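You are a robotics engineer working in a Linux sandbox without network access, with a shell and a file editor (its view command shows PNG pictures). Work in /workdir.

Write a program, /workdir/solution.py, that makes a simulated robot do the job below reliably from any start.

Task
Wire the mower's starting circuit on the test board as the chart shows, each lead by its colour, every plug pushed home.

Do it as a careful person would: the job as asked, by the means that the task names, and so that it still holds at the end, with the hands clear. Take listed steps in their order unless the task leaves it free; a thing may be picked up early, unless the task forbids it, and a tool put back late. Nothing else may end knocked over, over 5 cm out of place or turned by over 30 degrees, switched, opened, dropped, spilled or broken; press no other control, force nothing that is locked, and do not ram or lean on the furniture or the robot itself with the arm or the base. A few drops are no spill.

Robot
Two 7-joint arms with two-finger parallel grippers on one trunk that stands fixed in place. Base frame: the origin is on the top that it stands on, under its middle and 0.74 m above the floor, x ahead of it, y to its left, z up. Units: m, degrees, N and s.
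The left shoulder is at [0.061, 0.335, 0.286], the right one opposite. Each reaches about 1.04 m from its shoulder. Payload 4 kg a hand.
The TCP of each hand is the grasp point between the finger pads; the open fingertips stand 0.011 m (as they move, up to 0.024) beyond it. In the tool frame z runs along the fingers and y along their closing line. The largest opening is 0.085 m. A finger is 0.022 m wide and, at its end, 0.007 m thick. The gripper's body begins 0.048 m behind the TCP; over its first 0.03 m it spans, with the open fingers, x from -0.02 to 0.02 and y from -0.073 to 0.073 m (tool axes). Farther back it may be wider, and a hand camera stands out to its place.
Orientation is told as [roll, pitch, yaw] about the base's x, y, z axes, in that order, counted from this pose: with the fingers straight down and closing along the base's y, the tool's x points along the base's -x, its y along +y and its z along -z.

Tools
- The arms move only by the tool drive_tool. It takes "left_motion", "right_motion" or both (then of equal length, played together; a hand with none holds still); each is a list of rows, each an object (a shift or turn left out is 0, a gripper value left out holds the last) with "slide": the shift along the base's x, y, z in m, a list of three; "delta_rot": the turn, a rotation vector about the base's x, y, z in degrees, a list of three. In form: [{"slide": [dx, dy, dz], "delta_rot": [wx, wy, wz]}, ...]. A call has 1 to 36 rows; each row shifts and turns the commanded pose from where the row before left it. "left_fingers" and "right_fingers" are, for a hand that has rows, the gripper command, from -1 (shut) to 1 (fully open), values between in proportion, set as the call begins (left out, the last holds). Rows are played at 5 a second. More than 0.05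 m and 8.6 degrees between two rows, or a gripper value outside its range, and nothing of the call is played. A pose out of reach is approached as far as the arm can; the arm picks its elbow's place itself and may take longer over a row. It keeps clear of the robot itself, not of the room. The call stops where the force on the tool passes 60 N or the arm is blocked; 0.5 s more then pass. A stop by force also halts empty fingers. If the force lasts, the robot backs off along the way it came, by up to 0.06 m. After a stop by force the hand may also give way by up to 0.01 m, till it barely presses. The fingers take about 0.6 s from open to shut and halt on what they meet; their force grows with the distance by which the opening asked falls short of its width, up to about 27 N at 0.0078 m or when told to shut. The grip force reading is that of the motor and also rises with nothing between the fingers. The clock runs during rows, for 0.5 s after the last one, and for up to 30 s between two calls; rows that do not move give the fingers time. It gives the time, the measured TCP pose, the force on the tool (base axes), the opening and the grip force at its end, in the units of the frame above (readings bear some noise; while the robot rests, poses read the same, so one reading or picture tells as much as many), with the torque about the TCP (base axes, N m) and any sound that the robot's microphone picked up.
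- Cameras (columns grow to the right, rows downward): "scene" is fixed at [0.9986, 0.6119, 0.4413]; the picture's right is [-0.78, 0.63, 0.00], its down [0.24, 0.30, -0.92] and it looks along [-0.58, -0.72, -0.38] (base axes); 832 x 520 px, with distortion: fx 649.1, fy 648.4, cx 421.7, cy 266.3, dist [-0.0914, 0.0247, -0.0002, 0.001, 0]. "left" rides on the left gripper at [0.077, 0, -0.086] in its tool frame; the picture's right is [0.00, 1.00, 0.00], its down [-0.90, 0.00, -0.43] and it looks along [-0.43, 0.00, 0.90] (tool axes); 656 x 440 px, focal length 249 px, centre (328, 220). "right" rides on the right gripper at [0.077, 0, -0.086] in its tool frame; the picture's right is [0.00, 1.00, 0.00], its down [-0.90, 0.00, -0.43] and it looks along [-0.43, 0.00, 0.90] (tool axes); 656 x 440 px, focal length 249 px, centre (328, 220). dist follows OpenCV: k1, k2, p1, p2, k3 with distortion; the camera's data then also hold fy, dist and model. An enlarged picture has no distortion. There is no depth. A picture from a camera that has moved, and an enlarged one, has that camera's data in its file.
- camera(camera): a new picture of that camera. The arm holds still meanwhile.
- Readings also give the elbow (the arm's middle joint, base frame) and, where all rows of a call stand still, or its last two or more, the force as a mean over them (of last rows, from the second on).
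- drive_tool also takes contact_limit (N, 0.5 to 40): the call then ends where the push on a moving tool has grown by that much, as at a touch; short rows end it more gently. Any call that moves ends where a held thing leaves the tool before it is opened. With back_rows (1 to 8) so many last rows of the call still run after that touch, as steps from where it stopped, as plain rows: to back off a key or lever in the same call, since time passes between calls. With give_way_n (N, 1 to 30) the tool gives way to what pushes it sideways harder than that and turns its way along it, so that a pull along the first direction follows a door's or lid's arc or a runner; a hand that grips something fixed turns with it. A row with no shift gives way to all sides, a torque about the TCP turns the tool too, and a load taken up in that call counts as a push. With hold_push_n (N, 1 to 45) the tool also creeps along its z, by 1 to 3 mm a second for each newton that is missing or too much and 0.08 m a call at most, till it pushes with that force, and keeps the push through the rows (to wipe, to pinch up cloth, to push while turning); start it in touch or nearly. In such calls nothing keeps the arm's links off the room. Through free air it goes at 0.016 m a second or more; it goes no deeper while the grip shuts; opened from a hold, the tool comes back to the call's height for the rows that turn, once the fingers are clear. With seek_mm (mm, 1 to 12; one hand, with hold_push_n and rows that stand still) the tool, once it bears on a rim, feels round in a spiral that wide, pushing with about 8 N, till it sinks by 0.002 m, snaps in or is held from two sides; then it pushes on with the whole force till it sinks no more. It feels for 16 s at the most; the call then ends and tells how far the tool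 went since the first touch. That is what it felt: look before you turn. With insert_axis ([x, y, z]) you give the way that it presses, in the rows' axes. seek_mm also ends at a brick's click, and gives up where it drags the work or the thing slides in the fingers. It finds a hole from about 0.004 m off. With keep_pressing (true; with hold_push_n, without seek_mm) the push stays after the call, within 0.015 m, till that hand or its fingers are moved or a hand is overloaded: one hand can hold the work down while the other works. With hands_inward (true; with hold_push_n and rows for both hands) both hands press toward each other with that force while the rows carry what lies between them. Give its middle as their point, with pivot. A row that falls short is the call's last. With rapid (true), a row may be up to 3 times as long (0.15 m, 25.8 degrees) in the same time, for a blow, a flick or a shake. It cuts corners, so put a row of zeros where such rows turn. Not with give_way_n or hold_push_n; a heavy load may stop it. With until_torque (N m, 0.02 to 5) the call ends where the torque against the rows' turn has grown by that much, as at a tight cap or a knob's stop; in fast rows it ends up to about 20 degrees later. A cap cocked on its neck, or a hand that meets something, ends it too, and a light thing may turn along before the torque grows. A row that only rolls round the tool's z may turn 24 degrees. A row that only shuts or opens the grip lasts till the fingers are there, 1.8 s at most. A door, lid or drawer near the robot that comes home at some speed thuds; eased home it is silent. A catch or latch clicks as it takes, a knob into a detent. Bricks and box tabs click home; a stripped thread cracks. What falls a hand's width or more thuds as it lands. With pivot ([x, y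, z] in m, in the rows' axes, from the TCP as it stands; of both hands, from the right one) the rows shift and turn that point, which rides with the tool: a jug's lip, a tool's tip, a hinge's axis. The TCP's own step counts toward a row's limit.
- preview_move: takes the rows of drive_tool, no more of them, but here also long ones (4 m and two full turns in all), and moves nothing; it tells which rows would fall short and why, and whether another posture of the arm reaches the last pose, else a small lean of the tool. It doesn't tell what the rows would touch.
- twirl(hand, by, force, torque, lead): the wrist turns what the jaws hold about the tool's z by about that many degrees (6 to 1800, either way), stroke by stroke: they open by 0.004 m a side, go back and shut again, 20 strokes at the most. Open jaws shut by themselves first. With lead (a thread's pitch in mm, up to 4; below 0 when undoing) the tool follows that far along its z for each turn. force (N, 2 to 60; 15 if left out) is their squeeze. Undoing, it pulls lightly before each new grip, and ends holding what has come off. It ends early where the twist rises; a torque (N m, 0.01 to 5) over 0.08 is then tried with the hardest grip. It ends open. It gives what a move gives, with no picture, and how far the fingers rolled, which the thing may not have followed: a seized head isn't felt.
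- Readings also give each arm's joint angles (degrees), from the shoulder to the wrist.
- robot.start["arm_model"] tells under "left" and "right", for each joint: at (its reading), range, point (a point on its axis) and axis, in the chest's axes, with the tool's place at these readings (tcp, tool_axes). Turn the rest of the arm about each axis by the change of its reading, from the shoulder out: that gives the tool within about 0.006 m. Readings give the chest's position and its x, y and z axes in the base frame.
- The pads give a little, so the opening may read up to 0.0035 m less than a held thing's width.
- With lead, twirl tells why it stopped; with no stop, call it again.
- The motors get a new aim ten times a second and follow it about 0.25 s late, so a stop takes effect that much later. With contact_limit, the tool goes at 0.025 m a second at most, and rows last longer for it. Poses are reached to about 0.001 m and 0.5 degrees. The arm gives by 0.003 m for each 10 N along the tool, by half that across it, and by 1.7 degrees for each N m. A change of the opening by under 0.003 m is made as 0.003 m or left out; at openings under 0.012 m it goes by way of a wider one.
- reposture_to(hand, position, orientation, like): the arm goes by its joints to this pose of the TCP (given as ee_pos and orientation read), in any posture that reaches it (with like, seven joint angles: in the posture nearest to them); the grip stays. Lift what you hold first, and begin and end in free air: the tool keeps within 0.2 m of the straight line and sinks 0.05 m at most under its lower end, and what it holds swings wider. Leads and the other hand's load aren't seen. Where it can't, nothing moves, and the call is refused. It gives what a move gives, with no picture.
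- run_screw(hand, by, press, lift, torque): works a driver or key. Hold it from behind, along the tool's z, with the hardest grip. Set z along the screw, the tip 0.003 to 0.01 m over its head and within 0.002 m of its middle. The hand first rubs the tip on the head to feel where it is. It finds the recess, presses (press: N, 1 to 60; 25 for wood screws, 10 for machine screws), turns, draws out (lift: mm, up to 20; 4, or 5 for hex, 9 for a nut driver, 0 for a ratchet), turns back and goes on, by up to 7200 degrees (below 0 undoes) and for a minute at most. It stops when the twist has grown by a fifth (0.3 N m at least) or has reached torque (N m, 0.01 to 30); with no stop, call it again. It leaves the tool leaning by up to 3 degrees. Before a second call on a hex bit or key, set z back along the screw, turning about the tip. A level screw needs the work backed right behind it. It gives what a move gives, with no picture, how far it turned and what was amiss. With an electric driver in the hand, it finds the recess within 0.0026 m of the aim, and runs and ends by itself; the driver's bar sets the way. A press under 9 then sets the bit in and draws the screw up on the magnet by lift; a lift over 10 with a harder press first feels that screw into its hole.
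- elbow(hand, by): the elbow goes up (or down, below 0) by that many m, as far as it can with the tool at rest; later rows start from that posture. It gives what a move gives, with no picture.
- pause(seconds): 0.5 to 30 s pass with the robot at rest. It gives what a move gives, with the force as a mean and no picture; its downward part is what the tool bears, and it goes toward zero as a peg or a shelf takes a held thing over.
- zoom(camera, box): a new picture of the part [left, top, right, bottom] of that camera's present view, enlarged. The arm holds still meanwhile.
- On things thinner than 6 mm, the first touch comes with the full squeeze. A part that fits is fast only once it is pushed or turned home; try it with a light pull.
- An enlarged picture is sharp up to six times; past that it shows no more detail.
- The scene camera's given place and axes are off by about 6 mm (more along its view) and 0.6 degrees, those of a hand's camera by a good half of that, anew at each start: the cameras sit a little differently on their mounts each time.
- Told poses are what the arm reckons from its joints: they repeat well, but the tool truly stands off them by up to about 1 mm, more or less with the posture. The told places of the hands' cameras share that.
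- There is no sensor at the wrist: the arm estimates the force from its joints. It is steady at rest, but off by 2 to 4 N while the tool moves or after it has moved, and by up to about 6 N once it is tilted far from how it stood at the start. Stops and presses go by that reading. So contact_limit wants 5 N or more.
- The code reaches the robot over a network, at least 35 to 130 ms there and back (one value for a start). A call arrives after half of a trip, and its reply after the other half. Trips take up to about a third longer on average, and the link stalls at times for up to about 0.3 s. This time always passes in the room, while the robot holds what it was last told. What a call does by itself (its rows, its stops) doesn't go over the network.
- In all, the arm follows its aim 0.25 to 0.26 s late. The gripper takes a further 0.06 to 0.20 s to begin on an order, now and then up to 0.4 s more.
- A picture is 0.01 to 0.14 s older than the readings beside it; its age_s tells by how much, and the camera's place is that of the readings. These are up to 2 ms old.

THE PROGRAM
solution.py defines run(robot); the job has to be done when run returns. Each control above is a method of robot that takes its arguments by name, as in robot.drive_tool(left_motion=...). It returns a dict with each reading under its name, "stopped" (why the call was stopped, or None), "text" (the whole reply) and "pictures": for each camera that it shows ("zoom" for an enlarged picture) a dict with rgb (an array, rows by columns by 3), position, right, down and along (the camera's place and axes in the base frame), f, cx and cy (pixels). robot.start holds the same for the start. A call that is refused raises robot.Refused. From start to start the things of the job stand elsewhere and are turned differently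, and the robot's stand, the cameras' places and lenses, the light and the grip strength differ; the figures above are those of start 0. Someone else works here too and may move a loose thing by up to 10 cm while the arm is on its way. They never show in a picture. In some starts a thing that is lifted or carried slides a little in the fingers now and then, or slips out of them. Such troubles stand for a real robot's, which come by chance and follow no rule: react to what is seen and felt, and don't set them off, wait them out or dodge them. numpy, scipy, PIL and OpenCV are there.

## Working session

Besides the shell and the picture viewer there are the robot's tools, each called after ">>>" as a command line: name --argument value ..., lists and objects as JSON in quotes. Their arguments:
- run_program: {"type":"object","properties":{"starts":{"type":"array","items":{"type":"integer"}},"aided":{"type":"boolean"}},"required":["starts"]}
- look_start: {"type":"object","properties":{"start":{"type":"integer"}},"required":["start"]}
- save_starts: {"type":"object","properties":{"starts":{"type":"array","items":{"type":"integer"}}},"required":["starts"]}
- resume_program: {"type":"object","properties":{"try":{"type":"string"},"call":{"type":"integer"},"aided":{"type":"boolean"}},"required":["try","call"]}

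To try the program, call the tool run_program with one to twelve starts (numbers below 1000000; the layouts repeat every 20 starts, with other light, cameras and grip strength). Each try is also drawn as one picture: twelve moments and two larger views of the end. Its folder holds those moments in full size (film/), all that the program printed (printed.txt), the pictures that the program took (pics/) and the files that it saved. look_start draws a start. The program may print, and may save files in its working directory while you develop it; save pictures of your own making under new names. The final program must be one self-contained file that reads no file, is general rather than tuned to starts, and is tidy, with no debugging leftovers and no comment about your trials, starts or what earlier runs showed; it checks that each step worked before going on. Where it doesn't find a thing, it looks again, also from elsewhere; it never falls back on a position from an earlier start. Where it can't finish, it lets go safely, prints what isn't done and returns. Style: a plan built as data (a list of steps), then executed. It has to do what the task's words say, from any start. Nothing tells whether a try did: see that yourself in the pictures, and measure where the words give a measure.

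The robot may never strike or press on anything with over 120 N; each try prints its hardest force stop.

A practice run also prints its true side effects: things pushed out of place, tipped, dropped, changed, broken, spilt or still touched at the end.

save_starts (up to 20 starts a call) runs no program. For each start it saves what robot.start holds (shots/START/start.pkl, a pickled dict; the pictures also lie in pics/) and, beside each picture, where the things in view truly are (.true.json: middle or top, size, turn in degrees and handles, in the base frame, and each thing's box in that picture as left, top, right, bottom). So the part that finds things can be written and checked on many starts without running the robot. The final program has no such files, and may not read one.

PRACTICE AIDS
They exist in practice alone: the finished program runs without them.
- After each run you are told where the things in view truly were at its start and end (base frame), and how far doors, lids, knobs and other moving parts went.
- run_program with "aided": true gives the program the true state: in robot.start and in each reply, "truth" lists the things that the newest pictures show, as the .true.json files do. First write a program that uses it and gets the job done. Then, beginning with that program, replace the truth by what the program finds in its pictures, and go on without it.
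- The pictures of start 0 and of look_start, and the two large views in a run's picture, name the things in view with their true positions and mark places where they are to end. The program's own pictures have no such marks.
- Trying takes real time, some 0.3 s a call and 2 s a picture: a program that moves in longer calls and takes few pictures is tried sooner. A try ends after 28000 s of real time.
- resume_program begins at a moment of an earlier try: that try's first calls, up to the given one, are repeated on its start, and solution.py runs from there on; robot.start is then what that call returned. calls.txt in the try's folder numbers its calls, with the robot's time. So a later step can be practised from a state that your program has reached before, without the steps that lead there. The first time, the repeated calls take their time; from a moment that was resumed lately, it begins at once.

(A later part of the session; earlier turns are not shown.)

```bash
cd /workdir; cat src/e_touch.py
```

```text
# ---------------------------------------------------------------------------------------------
# Handling a plug
# ---------------------------------------------------------------------------------------------

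# Where the pin is tried, from where the hole is thought to be: away from the hand, and aside.
PECKS = 0.001 * np.array([(0, 0), (0, 0), (1.6, 0), (-1.6, 0), (0, 1.5), (0, -1.5), (3.2, 0), (-3.2, 0),
                          (1.8, 1.7), (-1.8, -1.7), (1.8, -1.7), (-1.8, 1.7), (4.8, 0), (-4.8, 0)])
CLEAR = 0.95  # the least score of a held plug that is believed however it sits
SHOULDER = PLUG_FACE + 0.013  # how high a plug's shoulder stands over its socket when it is home
NECK, BODY = 0.005, 0.0095  # the least openings of fingers that are shut on a plug's neck and on its body
GAUGE = 0.0085  # an opening that clears a plug's neck but not its body


class Grasp:
    """One hand's work on one plug, along a planned move."""

    def __init__(self, rig, move, colour):
        self.rig, self.room, self.move, self.hand, self.colour = rig, rig.room, move, move.hand, colour
        self.held = None  # the plug in the tool's frame
        self.least = 0.009  # the least opening of fingers that still hold it
        self.trail = []  # the joint angles by which it has been carried
        self.near = False  # whether the fingers may be round a plug
        self.weak = False  # whether the arm has given out in pushing

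    def plug(self):
        position, rotation = self.rig.pose(self.hand)
        return Plug(self.held.score, position + rotation @ self.held.middle, rotation @ self.held.axis)

    def picture(self, plug, margin):
        return self.rig.picture(self.hand, plug_ends(plug), margin)

    def is_clear(self, pose):
        return np.isfinite(self.room.hand_cost(self.hand, *pose, hand_balls(OPEN)))

    # ---- taking it ----

    def reach(self):
        """Brings the open fingers round the plug, and gives the plug."""
        rig, states = self.rig, self.move.states
        rig.go(self.hand, self.move.joints[0])
        plug = Plug(0, states[GRIPPED, :3], plug_frames(states[GRIPPED])[:, 0])
        if stands_up(states[GRIPPED]):
            self.near = True
            rig.drive(self.hand, [tool_poses(state) for state in states[1:GRIPPED]])
            if rig.drive(self.hand, [tool_poses(states[GRIPPED])], step=0.003, contact_limit=12)["stopped"]:
                raise Trouble("something is in the way to its plug")
            return plug
        plug, self.near = self.look_closely(plug), True
        return plug if self.descend(self.state_at(plug)) < 0.0025 else self.plough(plug)

    def look_closely(self, expected):
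        """Measures the lying plug from two places close by."""
        views = [self.picture(expected, 0.025)]
        self.rig.drive(self.hand, [tool_poses(self.move.states[1])])
        views.append(self.picture(expected, 0.025))
        spotted = [plug for view in views for plug in spot_near(view, self.colour, self.room.board, expected.middle, 0.012, 1)
                   if plug.axis @ expected.axis > 0.85 and plug.score > 0.56]
        plugs = [fit_plug(views, self.colour, plug, spin(2, bearing(plug.axis)), (0.004, 0.0015, 0.003, 0.1, 0.12))
                 for plug in spotted + [expected]]
        plug = max(plugs, key=lambda plug: plug.score - 8 * np.linalg.norm(plug.middle - expected.middle))
        note("close", [round(float(p.score), 2) for p in spotted], round(plug.score, 2), 1000 * (plug.middle - expected.middle))
        if plug.score < (0.22 if spotted else 0.5):
            raise Stuck("its plug isn't where it was seen")
        dev_compare(self, "lying", plug)
        if abs(state_of(plug)[4] - self.move.states[GRIPPED, 4]) > 7 * DEG:
            raise Askew(plug)
        return plug

    def state_at(self, plug):
        """The planned grip, fitted to the plug as it was measured."""
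        planned, state = self.move.states[GRIPPED], state_of(plug)
        yaw = state[3] + np.clip(wrap(planned[3] - state[3]), -14 * DEG, 14 * DEG)
        return np.r_[state[:2], max(state[2], PLUG_RADIUS), yaw, state[4], planned[5:]]

    def descend(self, state):
        """Lowers the hand into this state, and tells how high above it the fingers were stopped."""
        self.rig.drive(self.hand, [tool_poses(raised(state, height)) for height in (0.025, 0.016)])
        self.rig.drive(self.hand, [tool_poses(state)], step=0.0015, contact_limit=7)
        gap = (self.rig.pose(self.hand)[0] - tool_poses(state)[0])[2]
        note("   gap mm", 1000 * gap)
        return gap

    def plough(self, plug):
        """Where something lies close beside the plug: sets the fingers down further along and pushes it aside."""
        rig, hand, state = self.rig, self.hand, self.state_at(plug)
        for along in (0.028, 0.05, -0.04):
            landing = moved(state, along * heading(state[3]))
            if self.is_clear(tool_poses(landing)):
                rig.shift(hand, 0.015 * UP)
                if self.descend(landing) < 0.0025:
                    rig.drive(hand, [tool_poses(raised(state, 0.001))], step=0.002, contact_limit=10)
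                    plug = fit_plug([self.picture(plug, 0.015)], self.colour, plug, plug_frames(state), (0.005, 0.002, 0.001, 0.1, 0.03))
                    dev_compare(self, "ploughed", plug)
                    rig.drive(hand, [tool_poses(self.state_at(plug))], step=0.002, contact_limit=7)
                    return plug
        rig.shift(hand, 0.015 * UP)
        if self.descend(state) > 0.005:
            raise Stuck("there is no room for the fingers beside its plug")
        return plug

    def take(self):
        """Goes to the plug, grips it and lifts it."""
        self.lift(self.reach())
        self.trail = [self.rig.joints(self.hand)]

    def take_cord(self):
        """Goes to the cord behind the plug, grips it and lifts it."""
        rig, hand, states = self.rig, self.hand, self.move.states
        rig.go(hand, self.move.joints[0])
        self.near = True
        rig.drive(hand, [tool_poses(state) for state in states[1:GRIPPED]], contact_limit=12)
        if self.descend(states[GRIPPED]) > 0.005:
            raise Stuck("there is no room for the fingers beside its cord")
        rig.set_fingers(hand, 0.0)
        if abs(rig.opening(hand) - 0.0032) > 0.002:
            raise Stuck(f"the fingers shut to {rig.opening(hand):.4f} m, which isn't a cord alone")
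        self.held, self.least = Plug(0, FINGERTIP, UP), 0.001
        rig.shift(hand, UP * 0.04, step=0.005)
        self.trail = [rig.joints(hand)]

    def lift(self, plug):
        """Shuts the fingers on this plug and raises it, out of its socket if it stands in one."""
        rig, hand, pops = self.rig, self.hand, self.rig.sounds["pop"]
        rig.set_fingers(hand, 0.0)
        if rig.opening(hand) > 0.0135:  # a cord lies alongside: grip above it
            rig.set_fingers(hand, OPEN)
            rig.shift(hand, 0.0035 * UP)
            rig.set_fingers(hand, 0.0)
        if abs(rig.opening(hand) - 0.0118) > 0.0017:
            raise Stuck(f"the fingers shut to {rig.opening(hand):.4f} m, which isn't a plug alone")
        position, rotation = rig.pose(hand)
        in_plane = np.array([1, 0, 1])
        self.held = Plug(plug.score, (plug.middle - position) @ rotation * in_plane, unit(plug.axis @ rotation * in_plane))
        rig.shift(hand, UP * 0.04, step=0.005)
        if stands_up(state_of(plug)):
            rig.sounds["pop"] = pops
        self.measure()

    def check_hold(self):
        if self.rig.opening(self.hand) < self.least:
            self.held = None
            raise Trouble("its plug slipped out of the fingers")

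    def measure(self):
        """Makes sure of the plug in the fingers and measures how it sits there. Gives the picture."""
        self.check_hold()
        (position, rotation), expected = self.rig.pose(self.hand), self.plug()
        view = self.picture(expected, 0.01)
        dev_compare(self, "prior", expected)
        plug = fit_held(view, self.colour, expected, rotation[:, 1])
        dev_compare(self, "held", plug)
        dev_average(self, view, expected, plug)
        if plug.score > (0.87 if plug.axis @ expected.axis > np.cos(4 * DEG) else CLEAR):
            self.held = Plug(plug.score, (plug.middle - position) @ rotation, plug.axis @ rotation)
        return view

    # ---- carrying it ----

    def carry(self):
        """Carries the plug along the move, short of its last state."""
        for joints in self.move.joints[GRIPPED + 2:-1]:
            self.rig.hop(self.hand, joints)
            self.trail.append(joints)
            self.check_hold()

    def pose_for(self, middle, axis):
        """The tool's pose, turned least from its present one, that puts the held plug there."""
        rotation = self.rig.pose(self.hand)[1]
        rotation = Rotation.align_vectors(axis, rotation @ self.held.axis)[0].as_matrix() @ rotation
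        return middle - rotation @ self.held.middle, rotation

    def lower(self, state):
        """Lowers the plug, from just above, into this state or till it touches."""
        position, rotation = tool_poses(state)
        self.rig.drive(self.hand, [(position + 0.015 * UP, rotation)])
        self.rig.drive(self.hand, [(position + 0.001 * UP, rotation)], step=0.0015, contact_limit=7)
        self.held = None

    def put_back(self):
        """Takes the plug back the way it came; where that fails, sets it down where it is."""
        try:
            self.rig.shift(self.hand, 0.02 * UP)
            for joints in self.trail[::-1]:
                self.rig.hop(self.hand, joints)
            self.lower(self.move.states[GRIPPED])
        except Trouble:
            self.rig.shift(self.hand, -UP * (self.plug().middle[2] - PLUG_RADIUS), step=0.005, contact_limit=7)

    def let_go(self, upset):
        """Puts back what the hand still holds, opens the fingers and draws them back. After an upset, or if the lead
        seems to have caught on them, it shakes them free."""
        rig, hand, pops = self.rig, self.hand, self.rig.sounds["pop"]
        if self.held is not None:
            self.put_back()
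        if self.near:
            self.held, self.near = None, False
            rig.set_fingers(hand, OPEN)
            position, rotation = rig.pose(hand)
            poses = [(position - back * rotation[:, 2] + 0.01 * UP, rotation) for back in (0.03, 0.05, 0.07)]
            poses = poses[:1] + [pose for pose in poses[1:] if self.is_clear(pose)]
            stopped = rig.drive(hand, poses + [(poses[-1][0] + 0.05 * UP, rotation)], step=0.005, contact_limit=7)["stopped"]
            if upset or stopped or rig.sounds["pop"] > pops:
                note("SHAKE", upset, stopped)
                rig.shake_off(hand)

    # ---- plugging it in ----

    def depth(self, hole):
        return (hole - plug_ends(self.plug())[1])[2]

    def level_axes(self):
        """The level directions away from the hand and aside."""
        rotation = self.rig.pose(self.hand)[1]
        return np.array([unit(rotation[:, 2] * [1, 1, 0]), rotation[:, 1]])

    def sight_hole(self, socket):
        """Holds the plug upright over the socket and measures it. Gives where the camera shows the hole,
        and whether it shows another lead's cord on the socket; a yellow one wouldn't show on brass."""
        hole = self.room.socket(socket)
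        self.rig.drive(self.hand, [self.pose_for(hole + UP * (PLUG_TIP + HOVER), -UP)])
        self.measure()
        view = self.rig.picture(self.hand, hole, 0.015)
        seen, score = find_socket(view, hole)
        colours = set(COLOURS) - {"black", self.colour, "yellow" if "solenoid" in socket else None}
        disc = hole + 0.002 * UP + np.linspace(0.002, 0.007, 6)[:, None, None] * heading(np.arange(24) * 15 * DEG)
        cord = max(np.percentile(cord_gauge(view, colour, hole, 0)(disc), 92) for colour in colours)
        note("socket", round(score, 2), 1000 * (seen - hole), "cord", cord)
        return seen if score > 0.3 else hole, cord > 0.25

    def sweep(self, hole):
        """Pushes a cord off the socket with the pin, which goes round it as widely as there is room."""
        rig, hand = self.rig, self.hand
        position, rotation = self.pose_for(hole + UP * (PLUG_TIP + 0.0015), -UP)
        balls = np.r_[hand_balls(OPEN), [[*self.held.middle + PLUG_FACE * self.held.axis, 0.01]]]
        places = position + heading(np.arange(13) * 30 * DEG)[:, None] * np.linspace(0, 0.03, 6)[:, None]
        clear = np.cumprod(np.isfinite(self.room.hand_cost(hand, places, rotation, balls)), 1)
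        rig.drive(hand, [(position, rotation)], step=0.002, contact_limit=6)
        rig.drive(hand, [(way[count], rotation) for way, count in zip(places, clear[:, 1:].sum(1))], step=0.005, contact_limit=8)
        note("swept", clear.sum(1))
        rig.shift(hand, HOVER * UP)

    def is_in(self, hole):
        """Whether the pin is in the hole: the arm tells so, and the plug hasn't merely given way in the fingers."""
        if self.depth(hole) < 0.0055:
            return False
        held, bare = self.held, find_socket(self.measure(), hole)[1] > 0.66
        note("   in?", not bare, 1000 * self.depth(hole), np.degrees(np.arccos(-self.plug().axis[2])))
        if bare or self.depth(hole) < 0.003 or -self.plug().axis[2] < np.cos(9 * DEG):
            return False
        self.held = held
        return True

    def press(self, force, travel):
        """Presses down with this force, giving way to side loads, till a plug snaps home or the hand has sunk by
        travel or sinks no more; then eases off. Tells whether it snapped."""
        rig, hand = self.rig, self.hand
        start, rest, snaps = rig.pose(hand)[0], rig.force(hand), rig.sounds["snap"]
        aim, sunk = start.copy(), []
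        for _ in range(8):
            load, position = rig.force(hand) - rest, rig.pose(hand)[0]
            sunk.append(start[2] - position[2])
            note("      load", load, 1000 * (position - start), rig.opening(hand))
            stalled = len(sunk) > 3 and sunk[-1] - sunk[-3] < 0.0004 and load[2] > 0.8 * force
            if rig.sounds["snap"] > snaps or sunk[-1] > travel or stalled:
                break
            give = np.clip((position[2] - aim[2] + 0.003) / (max(load[2], 0) + 3), 0.0003, 0.001)
            step = np.r_[0.0003 * np.clip(load[:2], -8, 8), -np.clip(give * (force - load[2]), 0, min(0.009, travel + 0.004))]
            aim += step
            if rig.nudge(hand, step):
                aim, self.weak = rig.pose(hand)[0], True
                break
        rig.nudge(hand, rig.pose(hand)[0] - aim)
        note("   pressed", force, "snap" if rig.sounds["snap"] > snaps else "-", rig.force(hand) - rest)
        return rig.sounds["snap"] > snaps

    def enter(self, socket, sweep):
        """Lines the plug up over the socket and feels for the hole till the pin is in. Gives where the hole is."""
        rig, hand, (hole, covered) = self.rig, self.hand, self.sight_hole(socket)
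        for count, offset in enumerate(PECKS @ self.level_axes()):
            if count == (0 if sweep else 6) or covered:
                self.sweep(hole)
                hole, covered = self.sight_hole(socket)[0], False
            rig.settle(hand, self.pose_for(hole + offset + UP * (PLUG_TIP + 0.003), -UP))
            rig.shift(hand, -UP * 0.012, step=0.0008, contact_limit=7)
            note("peck", 1000 * offset, "depth", 1000 * self.depth(hole))
            if 0 < self.depth(hole) < 0.006:
                self.press(10, 0.007 - self.depth(hole))
            if self.is_in(hole):
                return np.r_[(self.plug().middle + hole)[:2] / 2, self.room.socket(socket)[2]]
            self.check_hold()
            rig.shift(hand, UP * (0.005 + max(self.depth(hole), 0)), step=0.004)
            self.measure()
            if count >= 4 and self.held.score < CLEAR:  # the plug may have turned in the fingers unseen
                break
        raise Trouble(f"the hole of {socket} wasn't found")

    def push_in(self, hole):
        """Pushes the held plug on, if there is room for the hand, and leaves it to its socket. Tells whether it snapped."""
        (position, rotation), left = self.rig.pose(self.hand), PLUG_TIP - PLUG_FACE - self.depth(hole)
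        self.held = None
        room = self.room.hand_cost(self.hand, position - left * UP, rotation, hand_balls(2 * PLUG_RADIUS))
        return bool(np.isfinite(room)) and self.press(22, left + 0.002)

    def pinch(self, hole, height, opening):
        """Closes the fingers on the plug in the hole, down to this height over where its shoulder is when it is home.
        Gives the width of what they feel."""
        rig, hand, rotation = self.rig, self.hand, self.rig.pose(self.hand)[1]
        corner = FINGERTIP - [PAD_HALF * np.sign(rotation[2, 0]), 0, 0]
        place = hole + UP * (SHOULDER + height + 0.0036 * rotation[2, 2])  # the pads end short of the fingertips
        rig.set_fingers(hand, OPEN)
        rig.settle(hand, (place + 0.0025 * self.level_axes()[0] - rotation @ corner, rotation))
        force = rig.set_fingers(hand, opening)[f"{hand}_finger_force"]
        note("   pinch", rig.opening(hand), force)
        return rig.opening(hand) if force > 4 else 0.0

    def feels_plug(self, hole):
        return self.pinch(hole, -0.005, GAUGE) > BODY

    def gauge(self, hole):
        """Feels, just over where its shoulder should be, how the plug stands in the hole: "home" or "proud"."""
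        return "proud" if self.pinch(hole, 0.0012, GAUGE) > BODY else "home"

    def push_home(self, hole, snapped):
        """Pushes the plug that stands in the hole by its neck, till it has snapped and feels home.
        Tells how it stands: "home", "proud" or "gone"."""
        outcome = self.gauge(hole) if snapped else "proud"
        for force in (32, 42):
            if outcome == "proud" and not self.weak:
                if self.pinch(hole, 0.0075, 0.0) < NECK:
                    return self.gauge(hole) if self.feels_plug(hole) else "gone"
                if self.press(force, 0.009) or snapped:
                    return self.gauge(hole)
        return outcome

    def twist(self, strokes):
        """Turns the standing plug stroke by stroke, each as far as the move says."""
        for opening, state in strokes * [(0.0, self.move.states[-1]), (OPEN, self.move.states[GRIPPED])]:
            self.rig.set_fingers(self.hand, opening)
            self.rig.drive(self.hand, [tool_poses(state)], contact_limit=12)
            note("twist", self.rig.opening(self.hand), self.rig.force(self.hand))

    def pull_out(self, hole, pose):
        """Grips the plug in the hole again, with the tool in this pose, and lifts it out."""
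        self.rig.set_fingers(self.hand, OPEN)
        self.rig.drive(self.hand, [pose], step=0.002, contact_limit=8)
        self.lift(Plug(0, hole + UP * (PLUG_FACE + 0.004), -UP))
```

```bash
cd /workdir; cat src/f_job.py
```

```text
# ---------------------------------------------------------------------------------------------
# The job
# ---------------------------------------------------------------------------------------------

AREAS = [  # where plugs are sought, as corners in the board's frame: left, right, middle, far left, far right
    ((-0.2, 0.17), (0.25, 0.52)), ((-0.2, -0.52), (0.25, -0.17)), ((-0.2, -0.2), (0.25, 0.2)),
    ((-0.2, 0.5), (0.25, 0.74)), ((-0.2, -0.74), (0.25, -0.5))]
SURE = 0.62  # the least score of a plug in an enlarged picture
CORD_ROOM = 0.068  # how far a cord has to keep from the axis of an arm's column


def distinct(plugs, least):
    """Of the plugs with at least this score, the best one at each place, the surest first."""
    kept = []
    for plug in sorted(plugs, key=lambda plug: -plug.score):
        if plug.score > least and all(np.linalg.norm(plug.middle - better.middle) > 0.01 for better in kept):
            kept.append(plug)
    return kept


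class Job:
    """The steps of the job and what they have found out."""

    def __init__(self, robot):
        self.rig = Rig(robot)
        self.room = self.rig.room
        self.stations = []  # what the hands' cameras saw of the labels
        self.wiring = {}  # colour: its two sockets
        self.table = None
        self.sightings = {colour: [] for colour in COLOURS}  # where each lead's loose plugs were last seen
        self.failures = dict.fromkeys(COLOURS, 0)
        self.layouts = Counter()  # how often each lead has been laid out anew
        self.outcomes = dict.fromkeys(SOCKETS, "gone")  # how each socket's plug stands: "home", "proud", "unsure" or "gone"
        self.blocked = set()  # the sockets where something has kept a plug from going home
        self.inspected = False  # whether nothing has been handled since the plugs were last looked at

    def raise_hands(self):
        for hand in HANDS:
            self.rig.shift(hand, UP * max(0.0, 0.34 - self.rig.pose(hand)[0][2]), step=0.03, opening=OPEN)

    def find_board(self):
        """Guesses from the scene camera where the board is and makes sure of it from above."""
        rig = self.rig
        for attempt in range(2):
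            scene = View(rig.call("camera", camera="scene")["pictures"]["scene"])
            for _, guess in guess_board(scene):
                place = placed(guess, grid([-0.13, 0.13], [-0.25, 0.25], [0.05]))
                try:
                    hand = rig.look_at(place, 0.42)
                except Trouble:
                    continue
                board, score = match_board(rig.picture(hand, place, 0.08), guess)
                note("board", guess, board, score)
                if score > 0.5:
                    self.room.board = board
                    return
            for hand in HANDS:
                rig.park(hand)
        raise Trouble("the board wasn't found")

    def study_chart(self):
        """Finds the chart behind the board and reads which sockets each lead joins."""
        rig, room, seen, rotations = self.rig, self.room, {}, []
        near = np.r_[placed(room.board, [-0.2, 0, 0])[:2], room.board[2]]
        for attempt in range(7):
            places = grid([-0.3, 0, 0.3], [0, 0.15, 0.3])
            if seen:
                unread = [place for name, place in CHART_TERMINALS.items() if name not in seen]
                places = np.r_[places * [0.6, 1], np.resize(unread or places, (27, 2)) + np.tile(span(0.02, 0.02), 9)[:, None]]
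            facing = spin(2, near[2]) @ spin(1, 45 * DEG) @ UP
            hand = rig.look_at(placed(near, on_chart(*places.T)), 0.5, toward=facing, unlike=rotations[-2:] if attempt > 1 else [])
            rotations.append(rig.pose(hand)[1])
            chart, score = find_chart(rig.picture(hand), near, (0.12, 0.25), 20 * DEG, 0.005)
            note("chart", near, chart, score)
            if score < 0.35 and not seen:
                continue
            near = chart if score > 0.35 else near
            view = rig.picture(hand, placed(near, on_chart(*grid([-0.21, 0.21], [0, 0.3]).T)), 0.02)
            near = find_chart(view, near, (0.018, 0.03), 4 * DEG, 0.002)[0]
            seen.update(read_chart(view, near))
            room.chart = near if seen else None
            wiring = {colour: [name for name in seen if seen[name] == colour] for colour in COLOURS}
            note(room.chart, len(seen))
            if all(len(sockets) == 2 for sockets in wiring.values()):
                self.wiring = wiring
                return
        raise Trouble("the chart couldn't be read")

    def calibrate_camera(self, hand):
        """Measures the sockets' labels from several sides, which gives the board's pose and the camera's mount."""
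        rig, room, rotations = self.rig, self.room, []
        halves = [[name for name in SOCKETS if SOCKETS[name][1] * side > 0] for side in (1, -1)]
        own = placed(room.board, [SOCKETS[name] for name in halves[HANDS.index(hand)]])
        for side in np.radians([0, 90, 180, 270, 45, 225, 315]):
            rig.look_at(own, 0.23, [hand], unit(heading(side) + 1.7 * UP), rotations[-2:])
            rotations.append(rig.pose(hand)[1])
            pictures = []
            for names in halves:
                labels = placed(room.board, label_edges(names)[0])
                if rig.lens_shows(hand, labels).mean() > 0.6:
                    view = rig.picture(hand, labels, 0.02)
                    board, score = match_near(view, room.board, names)
                    note("labels", hand, score, board - room.board)
                    if score > 0.5:
                        pictures.append((view, measure_labels(view, board)))
            if pictures:
                self.stations.append((hand, pictures))
            if sum(name == hand for name, _ in self.stations) >= 4:
                board, mounts, _ = calibrate(room.board, rig.mounts, self.stations)
                self.stations = [(name, [(view, measure_labels(view, board, 0.001)) for view, _ in pictures])
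                                 for name, pictures in self.stations]
                room.board, rig.mounts, miss = calibrate(board, mounts, self.stations)
                note("calibrated", room.board, rig.mounts, miss)
                if miss < 0.5:
                    return
        raise Trouble(f"the {hand} camera couldn't be calibrated")

    # ---- finding a lead ----

    def search(self, low, high, colours, toward=UP):
        """Looks at the table between two corners in the board's frame and gives the plugs there, by colour."""
        rig, room, spotted = self.rig, self.room, {colour: [] for colour in colours}
        place = placed(room.board, grid(*np.linspace(low, high, 4).T, [0.0]))
        hand = rig.look_at(place[room.tall_things(place, "left") > 0], 0.38, toward=toward)
        view = rig.picture(hand)
        steep = np.linalg.norm((self.table.points - view.eye)[..., :2], axis=-1) < 1.3 * view.eye[2]
        self.table.update(view, room.in_sight(view, hand, self.table.points) & steep)
        counts = np.ceil(np.subtract(high, low) / 0.25)
        size = np.subtract(high, low) / counts
        for corner in low + size * grid(*map(np.arange, counts)):
            points = raster(room.board, corner - 0.04, corner + size + 0.04, 0.001)
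            view = rig.picture(hand, points[::20, ::20].reshape(-1, 3), 0.015)
            allowed = np.zeros(points.shape[:2], bool)
            inner = points[35:-35, 35:-35]
            allowed[35:-35, 35:-35] = room.in_sight(view, hand, inner) & (inner[..., 2] < 0.02)
            for colour in colours:
                spotted[colour] += spot_plugs(view, colour, points, allowed, 4)
        return {colour: distinct([self.confirm(hand, colour, plug) for plug in distinct(plugs, 0.52)[:4]], SURE)
                for colour, plugs in spotted.items()}

    def confirm(self, hand, colour, plug):
        """The plug that was spotted, as an enlarged picture shows it."""
        view = self.rig.picture(hand, plug.middle, 0.05)
        spotted = spot_near(view, colour, self.room.board, plug.middle, 0.008, 1)[0]
        fitted = fit_plug([view], colour, spotted, spin(2, bearing(spotted.axis)), (0.002, 0.001, 0.0005, 0.08, 0.04))
        dev_found(self, colour, plug, spotted, fitted)
        return fitted._replace(score=spotted.score if fitted.score > 0.2 else 0.0)

    def survey_table(self):
        """Maps the table on both sides of the board and notes where the leads lie."""
        self.table = Table(self.room.board)
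        for low, high in AREAS[:2]:
            for colour, plugs in self.search(low, high, COLOURS).items():
                self.sightings[colour] = distinct(self.sightings[colour] + plugs, SURE)[:2]

    def locate(self, colour):
        """The lead's loose plugs, as far as they are found: sought where they were last seen and then all round."""
        anchors, areas, plugs = [self.room.socket(name) for name in self.seated(colour)], list(AREAS), []
        attempt = self.failures[colour]
        centres = anchors + [plug.middle for plug in self.sightings[colour]]
        if centres:
            centre = relative(self.room.board, np.array(centres))[:, :2].mean(0)
            areas = [area for area in areas if box_distance(centre, *area) < (0.25 if anchors else 1)]
            areas.sort(key=lambda area: box_distance(centre, *area))
        if self.sightings[colour]:
            seen = relative(self.room.board, np.array(centres[len(anchors):]))[:, :2].mean(0)
            areas.insert(0, (seen - 0.12, seen + 0.12))
        for low, high in areas:
            toward = unit(UP + 0.5 * min(attempt, 1) * heading(self.room.board[2] + 2.2 * (attempt - 1)))
            try:
                plugs = distinct(plugs + self.search(low, high, [colour], toward)[colour], SURE)
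            except Trouble:
                continue
            ends = anchors or [plug.middle for plug in plugs[:1]]
            plugs = [plug for plug in plugs if np.linalg.norm(plug.middle - ends[0]) < self.length(colour)]
            plugs = plugs[:2 - len(anchors)]
            if len(plugs + anchors) == 2:
                break
        if not plugs:
            raise Stuck("no loose plug of it was found")
        self.sightings[colour] = plugs
        return plugs

    # ---- wiring ----

    def seated(self, colour):
        return [name for name in self.wiring[colour] if name in self.room.plugged]

    def length(self, colour):
        return np.linalg.norm(np.subtract(*[SOCKETS[name] for name in self.wiring[colour]])) + LEAD_SPARE

    def planner(self, colour, partner):
        return Planner(self.rig, self.table, colour, self.length(colour), partner, min(0.6 * self.failures[colour], 2.5))

    def partner_of(self, colour, socket):
        """The state of the lead's plug in its other socket, if it is there."""
        return next((upright(self.room.socket(name)) for name in self.seated(colour) if name != socket), None)

    @contextmanager
    def grasp(self, move, colour):
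        """A hand's work on a plug, which ends with the plug set down and the hand clear, come what may."""
        if move.hand is None:
            raise Stuck("no way was found to handle its plug")
        note("move", move.hand, round(move.cost, 1), dev_state(move.states[GRIPPED]), dev_state(move.states[-1]))
        grasp, upset, self.inspected = Grasp(self.rig, move, colour), True, False
        try:
            yield grasp
            upset = False
        finally:
            grasp.let_go(upset)

    @contextmanager
    def handling(self, socket):
        """While a hand works on the plug in this socket, that plug doesn't count as being in its way."""
        self.room.plugged.discard(socket)
        try:
            yield
        finally:
            self.record(socket, self.outcomes[socket])

    def record(self, socket, outcome):
        self.outcomes[socket] = outcome
        (self.room.plugged.discard if outcome == "gone" else self.room.plugged.add)(socket)

    def doubt(self, socket):
        self.outcomes[socket] = self.outcomes[socket].replace("home", "unsure")

    def is_done(self, colour):
        return all(self.outcomes[name] == "home" for name in self.wiring[colour])

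    def wire(self, colour):
        """Puts both plugs of this lead home in their sockets. Where a plug stays out of reach, it lays the lead out anew."""
        stuck, measured = 0, []
        for _ in range(12):
            dev_checkpoint(self)
            try:
                if self.rig.sounds["pop"]:
                    self.inspect()
                if self.is_done(colour):
                    return
                known, measured = measured, []
                doubted = [name for name in self.wiring[colour] if self.outcomes[name] in ("proud", "unsure")]
                if doubted:
                    self.mend(colour, doubted[0])
                elif stuck >= 3:
                    self.lay_out(colour, known)
                    stuck = 0
                else:
                    stuck = 0 if self.advance(colour, known or self.locate(colour)) else stuck + 1
            except Askew as trouble:
                note("TROUBLE", trouble)
                measured = distinct([trouble.plug._replace(score=2)] + self.sightings[colour], 0)[:2 - len(self.seated(colour))]
            except Trouble as trouble:
                note("TROUBLE", trouble)
                self.failures[colour] += 1
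                stuck = stuck + 1.5 * isinstance(trouble, Stuck) if stuck < 3 else 1.5
                dev_failure(self)
        if not self.is_done(colour):
            raise Trouble("it took too many attempts")

    def tasks(self, colour, plugs):
        """What could be done next: a plug's state, its socket, its planner and the cost of what that leaves to do."""
        free = [name for name in self.wiring[colour] if name not in self.room.plugged]
        if len(free) == 1:
            return [(state_of(plugs[0]), free[0], self.planner(colour, self.partner_of(colour, free[0])), 0.0)]
        tasks = []
        for plug, mate in zip(plugs, plugs[::-1]):
            for socket, last in (free, free[::-1]):
                later = self.planner(colour, upright(self.room.socket(socket)))
                rest = later.trailing(state_of(mate))
                dragged = np.linalg.norm(rest[:3] - mate.middle)
                gap = box_distance(relative(self.room.board, rest[:3]), *BOARD_BOXES[0][:2])
                cost = min(later.ease(rest, last), 5) + 15 * dragged + 12 * crowding(max(gap - 0.02, 0), 0.05)
                planner = self.planner(colour, None if mate is plug else state_of(mate))
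                tasks.append((state_of(plug), socket, planner, cost + planner.chance(1)[0]))
        return sorted(tasks, key=lambda task: task[3])

    def advance(self, colour, plugs):
        """Puts one more plug of the lead into its socket, or lays it where that can be done. Tells which."""
        least, move, socket = np.inf, NO_MOVE, None
        tasks = self.tasks(colour, plugs)
        for direct, toll, floor in ((True, 0.0, 1.0), (False, 1.0, 4.5)):
            for state, name, planner, later in tasks:
                if later + floor < least:
                    option = planner.to_socket(state, name) if direct else planner.to_spot(state, name)
                    note("   option", name, direct, round(later, 1), round(option.cost, 1), option.hand)
                    if option.cost + later + toll < least:
                        least, move, socket = option.cost + later + toll, option, name if direct else None
        if least > 12 + 6 * self.layouts[colour] and not self.seated(colour):
            self.lay_out(colour, plugs)
            return False
        if move.hand is None:
            self.tow(colour, plugs[0])
            return False
        with self.grasp(move, colour) as grasp:
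            grasp.take()
            grasp.carry()
            if socket is None:
                self.lay_down(grasp)
            else:
                self.seat(grasp, socket)
        dev_seated(self, grasp, socket)
        return socket is not None

    def lay_down(self, grasp):
        end = grasp.move.states[-1]
        grasp.lower(end)
        self.sightings[grasp.colour] = [Plug(1, end[:3] - back * heading(end[3]), heading(end[3])) for back in (0, 0.1)]

    def tow(self, colour, plug):
        """Takes a plug that can't be gripped by the cord behind it, and lays it where it can."""
        rig, room, views = self.rig, self.room, []
        outward = bearing(plug.middle - placed(room.board, np.clip(relative(room.board, plug.middle), -0.08, 0.08)))
        stretch = plug.middle - 0.05 * plug.axis + grid([-0.04, 0.04], [-0.04, 0.04], [0.07])
        for side, slant in np.radians([(0, 10), (60, 45), (-60, 45)]):
            hand = rig.look_at(np.r_[stretch, plug_ends(plug)], 0.25, toward=spin(2, outward + side) @ spin(1, slant) @ UP)
            views.append(rig.picture(hand, np.r_[stretch, plug_ends(plug)], 0.04))
        pieces = [piece for piece in trace_cord(views, colour, plug, room.board) if piece.middle[2] > 0.01]
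        handles = [raised(state_of(piece), -0.004) for piece in pieces if not stands_up(state_of(piece))]
        note("handles", [dev_state(handle) for handle in handles])
        if not handles:
            raise Stuck("neither its plug nor its cord can be gripped")
        socket = next(name for name in self.wiring[colour] if name not in room.plugged)
        planner = self.planner(colour, self.partner_of(colour, socket))
        with self.grasp(planner.to_spot(state_of(plug), socket, handles), colour) as grasp:
            grasp.take_cord()
            grasp.carry()
            self.lay_down(grasp)

    def seat(self, grasp, socket):
        """Plugs the held plug in. Where it won't go home, it is pulled out and the socket is swept of cords;
        where the arm is too weak, it is left for another push."""
        for _ in range(2):
            hole = grasp.enter(socket, socket in self.blocked)
            pose, self.outcomes[socket] = grasp.pose_for(hole + UP * (PLUG_FACE + 0.004), -UP), "proud"
            outcome = grasp.push_home(hole, grasp.push_in(hole))
            dev_scan(grasp, hole)
            if outcome == "gone":
                raise Trouble(f"its plug isn't felt in {socket}")
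            if outcome == "home" or grasp.weak:
                self.blocked.discard(socket)
                return self.record(socket, outcome)
            self.blocked.add(socket)
            grasp.pull_out(hole, pose)
            self.record(socket, "gone")
        raise Trouble(f"its plug doesn't go home in {socket}")

    def mend(self, colour, socket):
        """Feels a plug that may not be home and pushes it again. If that doesn't do, it draws the plug out."""
        planner, hole = self.planner(colour, self.partner_of(colour, socket)), self.room.socket(socket)
        with self.handling(socket), self.grasp(planner.to_standing(socket), colour) as grasp:
            grasp.reach()
            self.outcomes[socket] = grasp.push_home(hole, self.outcomes[socket] == "unsure") if grasp.feels_plug(hole) else "gone"
        if self.outcomes[socket] == "proud":
            self.blocked.add(socket)
            self.draw_out(colour, socket)

    def draw_out(self, colour, socket):
        """Pulls the plug out of this socket and lays it on the table, with the whole lead if that is loose."""
        state, planner = upright(self.room.socket(socket)), self.planner(colour, self.partner_of(colour, socket))
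        with self.handling(socket):
            move = planner.to_spot(state, socket) if planner.anchored else planner.lay_out(state, self.wiring[colour])
            with self.grasp(move, colour) as grasp:
                self.doubt(socket)
                grasp.take()
                self.outcomes[socket] = "gone"
                grasp.carry()
                self.lay_down(grasp)

    def lay_out(self, colour, known):
        """Lifts the whole lead by a plug that can be reached and lays it out on bare table."""
        self.layouts[colour] += 1
        for socket in self.seated(colour):
            return self.draw_out(colour, socket)
        plugs, planner = known or self.locate(colour), self.planner(colour, None)
        move = best_move(planner.lay_out(state_of(plug), self.wiring[colour]) for plug in plugs)
        if move.hand is None:
            return self.tow(colour, plugs[self.layouts[colour] % len(plugs)])
        with self.grasp(move, colour) as grasp:
            grasp.take()
            grasp.carry()
            self.lay_down(grasp)

    # ---- finishing ----

    def cords_near(self, foot, colours):
        """Looks from all round at an arm's column, and tells which of these cords come near its turning part."""
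        rig, room = self.rig, self.room
        front = bearing(min((room.socket(name) - foot for name in SOCKETS), key=np.linalg.norm))
        radius, angle, height = grid(np.arange(0.052, CORD_ROOM, 0.003), span(120 * DEG, 2 * DEG), np.arange(0.13, 0.27, 0.002)).T
        points = foot + radius[:, None] * heading(front + angle) + height[:, None] * UP
        least, sights = np.full((len(colours), len(points)), np.inf), 0
        for side in np.radians([75, 25, -25, -75]):
            facing = foot + CORD_ROOM * heading(front + side + span(1.2, 0.6))[:, None] + np.outer([0.11, 0.17, 0.23], UP)
            try:
                hand = rig.look_at(facing.reshape(-1, 3), 0.28, toward=unit(heading(front + side) + 0.8 * UP))
            except Trouble:
                continue
            view = rig.picture(hand, facing.reshape(-1, 3), 0.03)
            seen, gauges = room.in_sight(view, hand, points), [cord_gauge(view, colour, points.mean(0), 0.0015) for colour in colours]
            least = np.minimum(least, [np.where(seen, gauge(points), np.inf) for gauge in gauges])
            sights = sights + seen
        found = (least > 0.25) & (sights >= 3)
        note("near", {c: (radius[row].min().round(3), int(row.sum()), points[row][0].round(3)) for c, row in zip(colours, found) if row.any()}, (sights >= 3).mean())
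        return [colour for colour, row in zip(colours, found) if row.any()]

    def dress(self, hand):
        """Where a cord leans on this arm's column, swings it away by turning its plugs in their sockets."""
        room, foot = self.room, self.rig.arms[hand].shoulder * [1, 1, 0]
        colours = [colour for colour in COLOURS if colour != "black" and self.is_done(colour) and self.length(colour) > sum(
            np.linalg.norm(room.socket(name)[:2] - foot[:2]) - CORD_ROOM + 0.035 for name in self.wiring[colour])]
        for attempt in range(3 * bool(colours and not self.inspected)):
            near = self.cords_near(foot, colours)
            if not near or self.rig.sounds["pop"]:
                return
            for colour in near:
                self.swing(colour, foot, attempt == 1)

    def swing(self, colour, foot, by_nearer):
        """Twists the lead by one of its plugs so that its cord swings away from this place."""
        room = self.room
        nearer, farther = sorted(self.wiring[colour], key=lambda name: np.linalg.norm(room.socket(name) - foot))
        side = np.cross(room.socket(farther) - room.socket(nearer), foot - room.socket(nearer))[2]
        for socket in (nearer, farther) if by_nearer else (farther, nearer):
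            with self.handling(socket):
                move = self.planner(colour, self.partner_of(colour, socket)).to_standing(socket, 0.003, -25 * DEG * np.sign(side))
                note("swing", socket, move.cost)
                if move.cost < 5:
                    with self.grasp(move, colour) as grasp:
                        grasp.reach()
                        return grasp.twist(6)

    def inspect(self):
        """Looks at the plugs in the board from up to three sides, and doubts those that no picture shows in place.
        After a pop that this doesn't account for, it doubts them all."""
        rig, room = self.rig, self.room
        if self.inspected and not rig.sounds["pop"]:
            return
        unseen, popped = {name: colour for colour in COLOURS for name in self.seated(colour)}, rig.sounds.pop("pop", 0)
        for side in np.radians([0, 40, -40]):
            homes = {name: Plug(0, room.socket(name) + UP * PLUG_FACE, -UP) for name in unseen}
            if homes:
                toward = unit(heading(room.board[2] + side) + 0.7 * UP)
                hand = rig.look_at(np.array([home.middle for home in homes.values()]), 0.33, toward=toward)
            for name, home in homes.items():
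                view = rig.picture(hand, plug_ends(home), 0.02)
                plug = fit_plug([view], unseen[name], home, np.eye(3)[:, [2, 0, 1]], (0.003, 0.0007, 0.0007, 0.02, 0.02))
                dev_inspect(self, view, name, unseen[name], home, plug)
                if plug.score > max(0.38, find_socket(view, room.socket(name))[1] + 0.15):
                    del unseen[name]
        for name in room.plugged if popped and not unseen else unseen:
            self.doubt(name)
        self.inspected = True

    def park(self):
        for hand in HANDS:
            self.rig.park(hand)

    def report(self):
        """Prints what isn't done."""
        undone = [colour for colour in COLOURS if not (self.wiring and self.is_done(colour))]
        for colour in undone:
            print(f"Not done: the {colour} lead isn't known to be home in both its sockets.")
        if not undone:
            print("All four leads are wired as the chart shows.")
```

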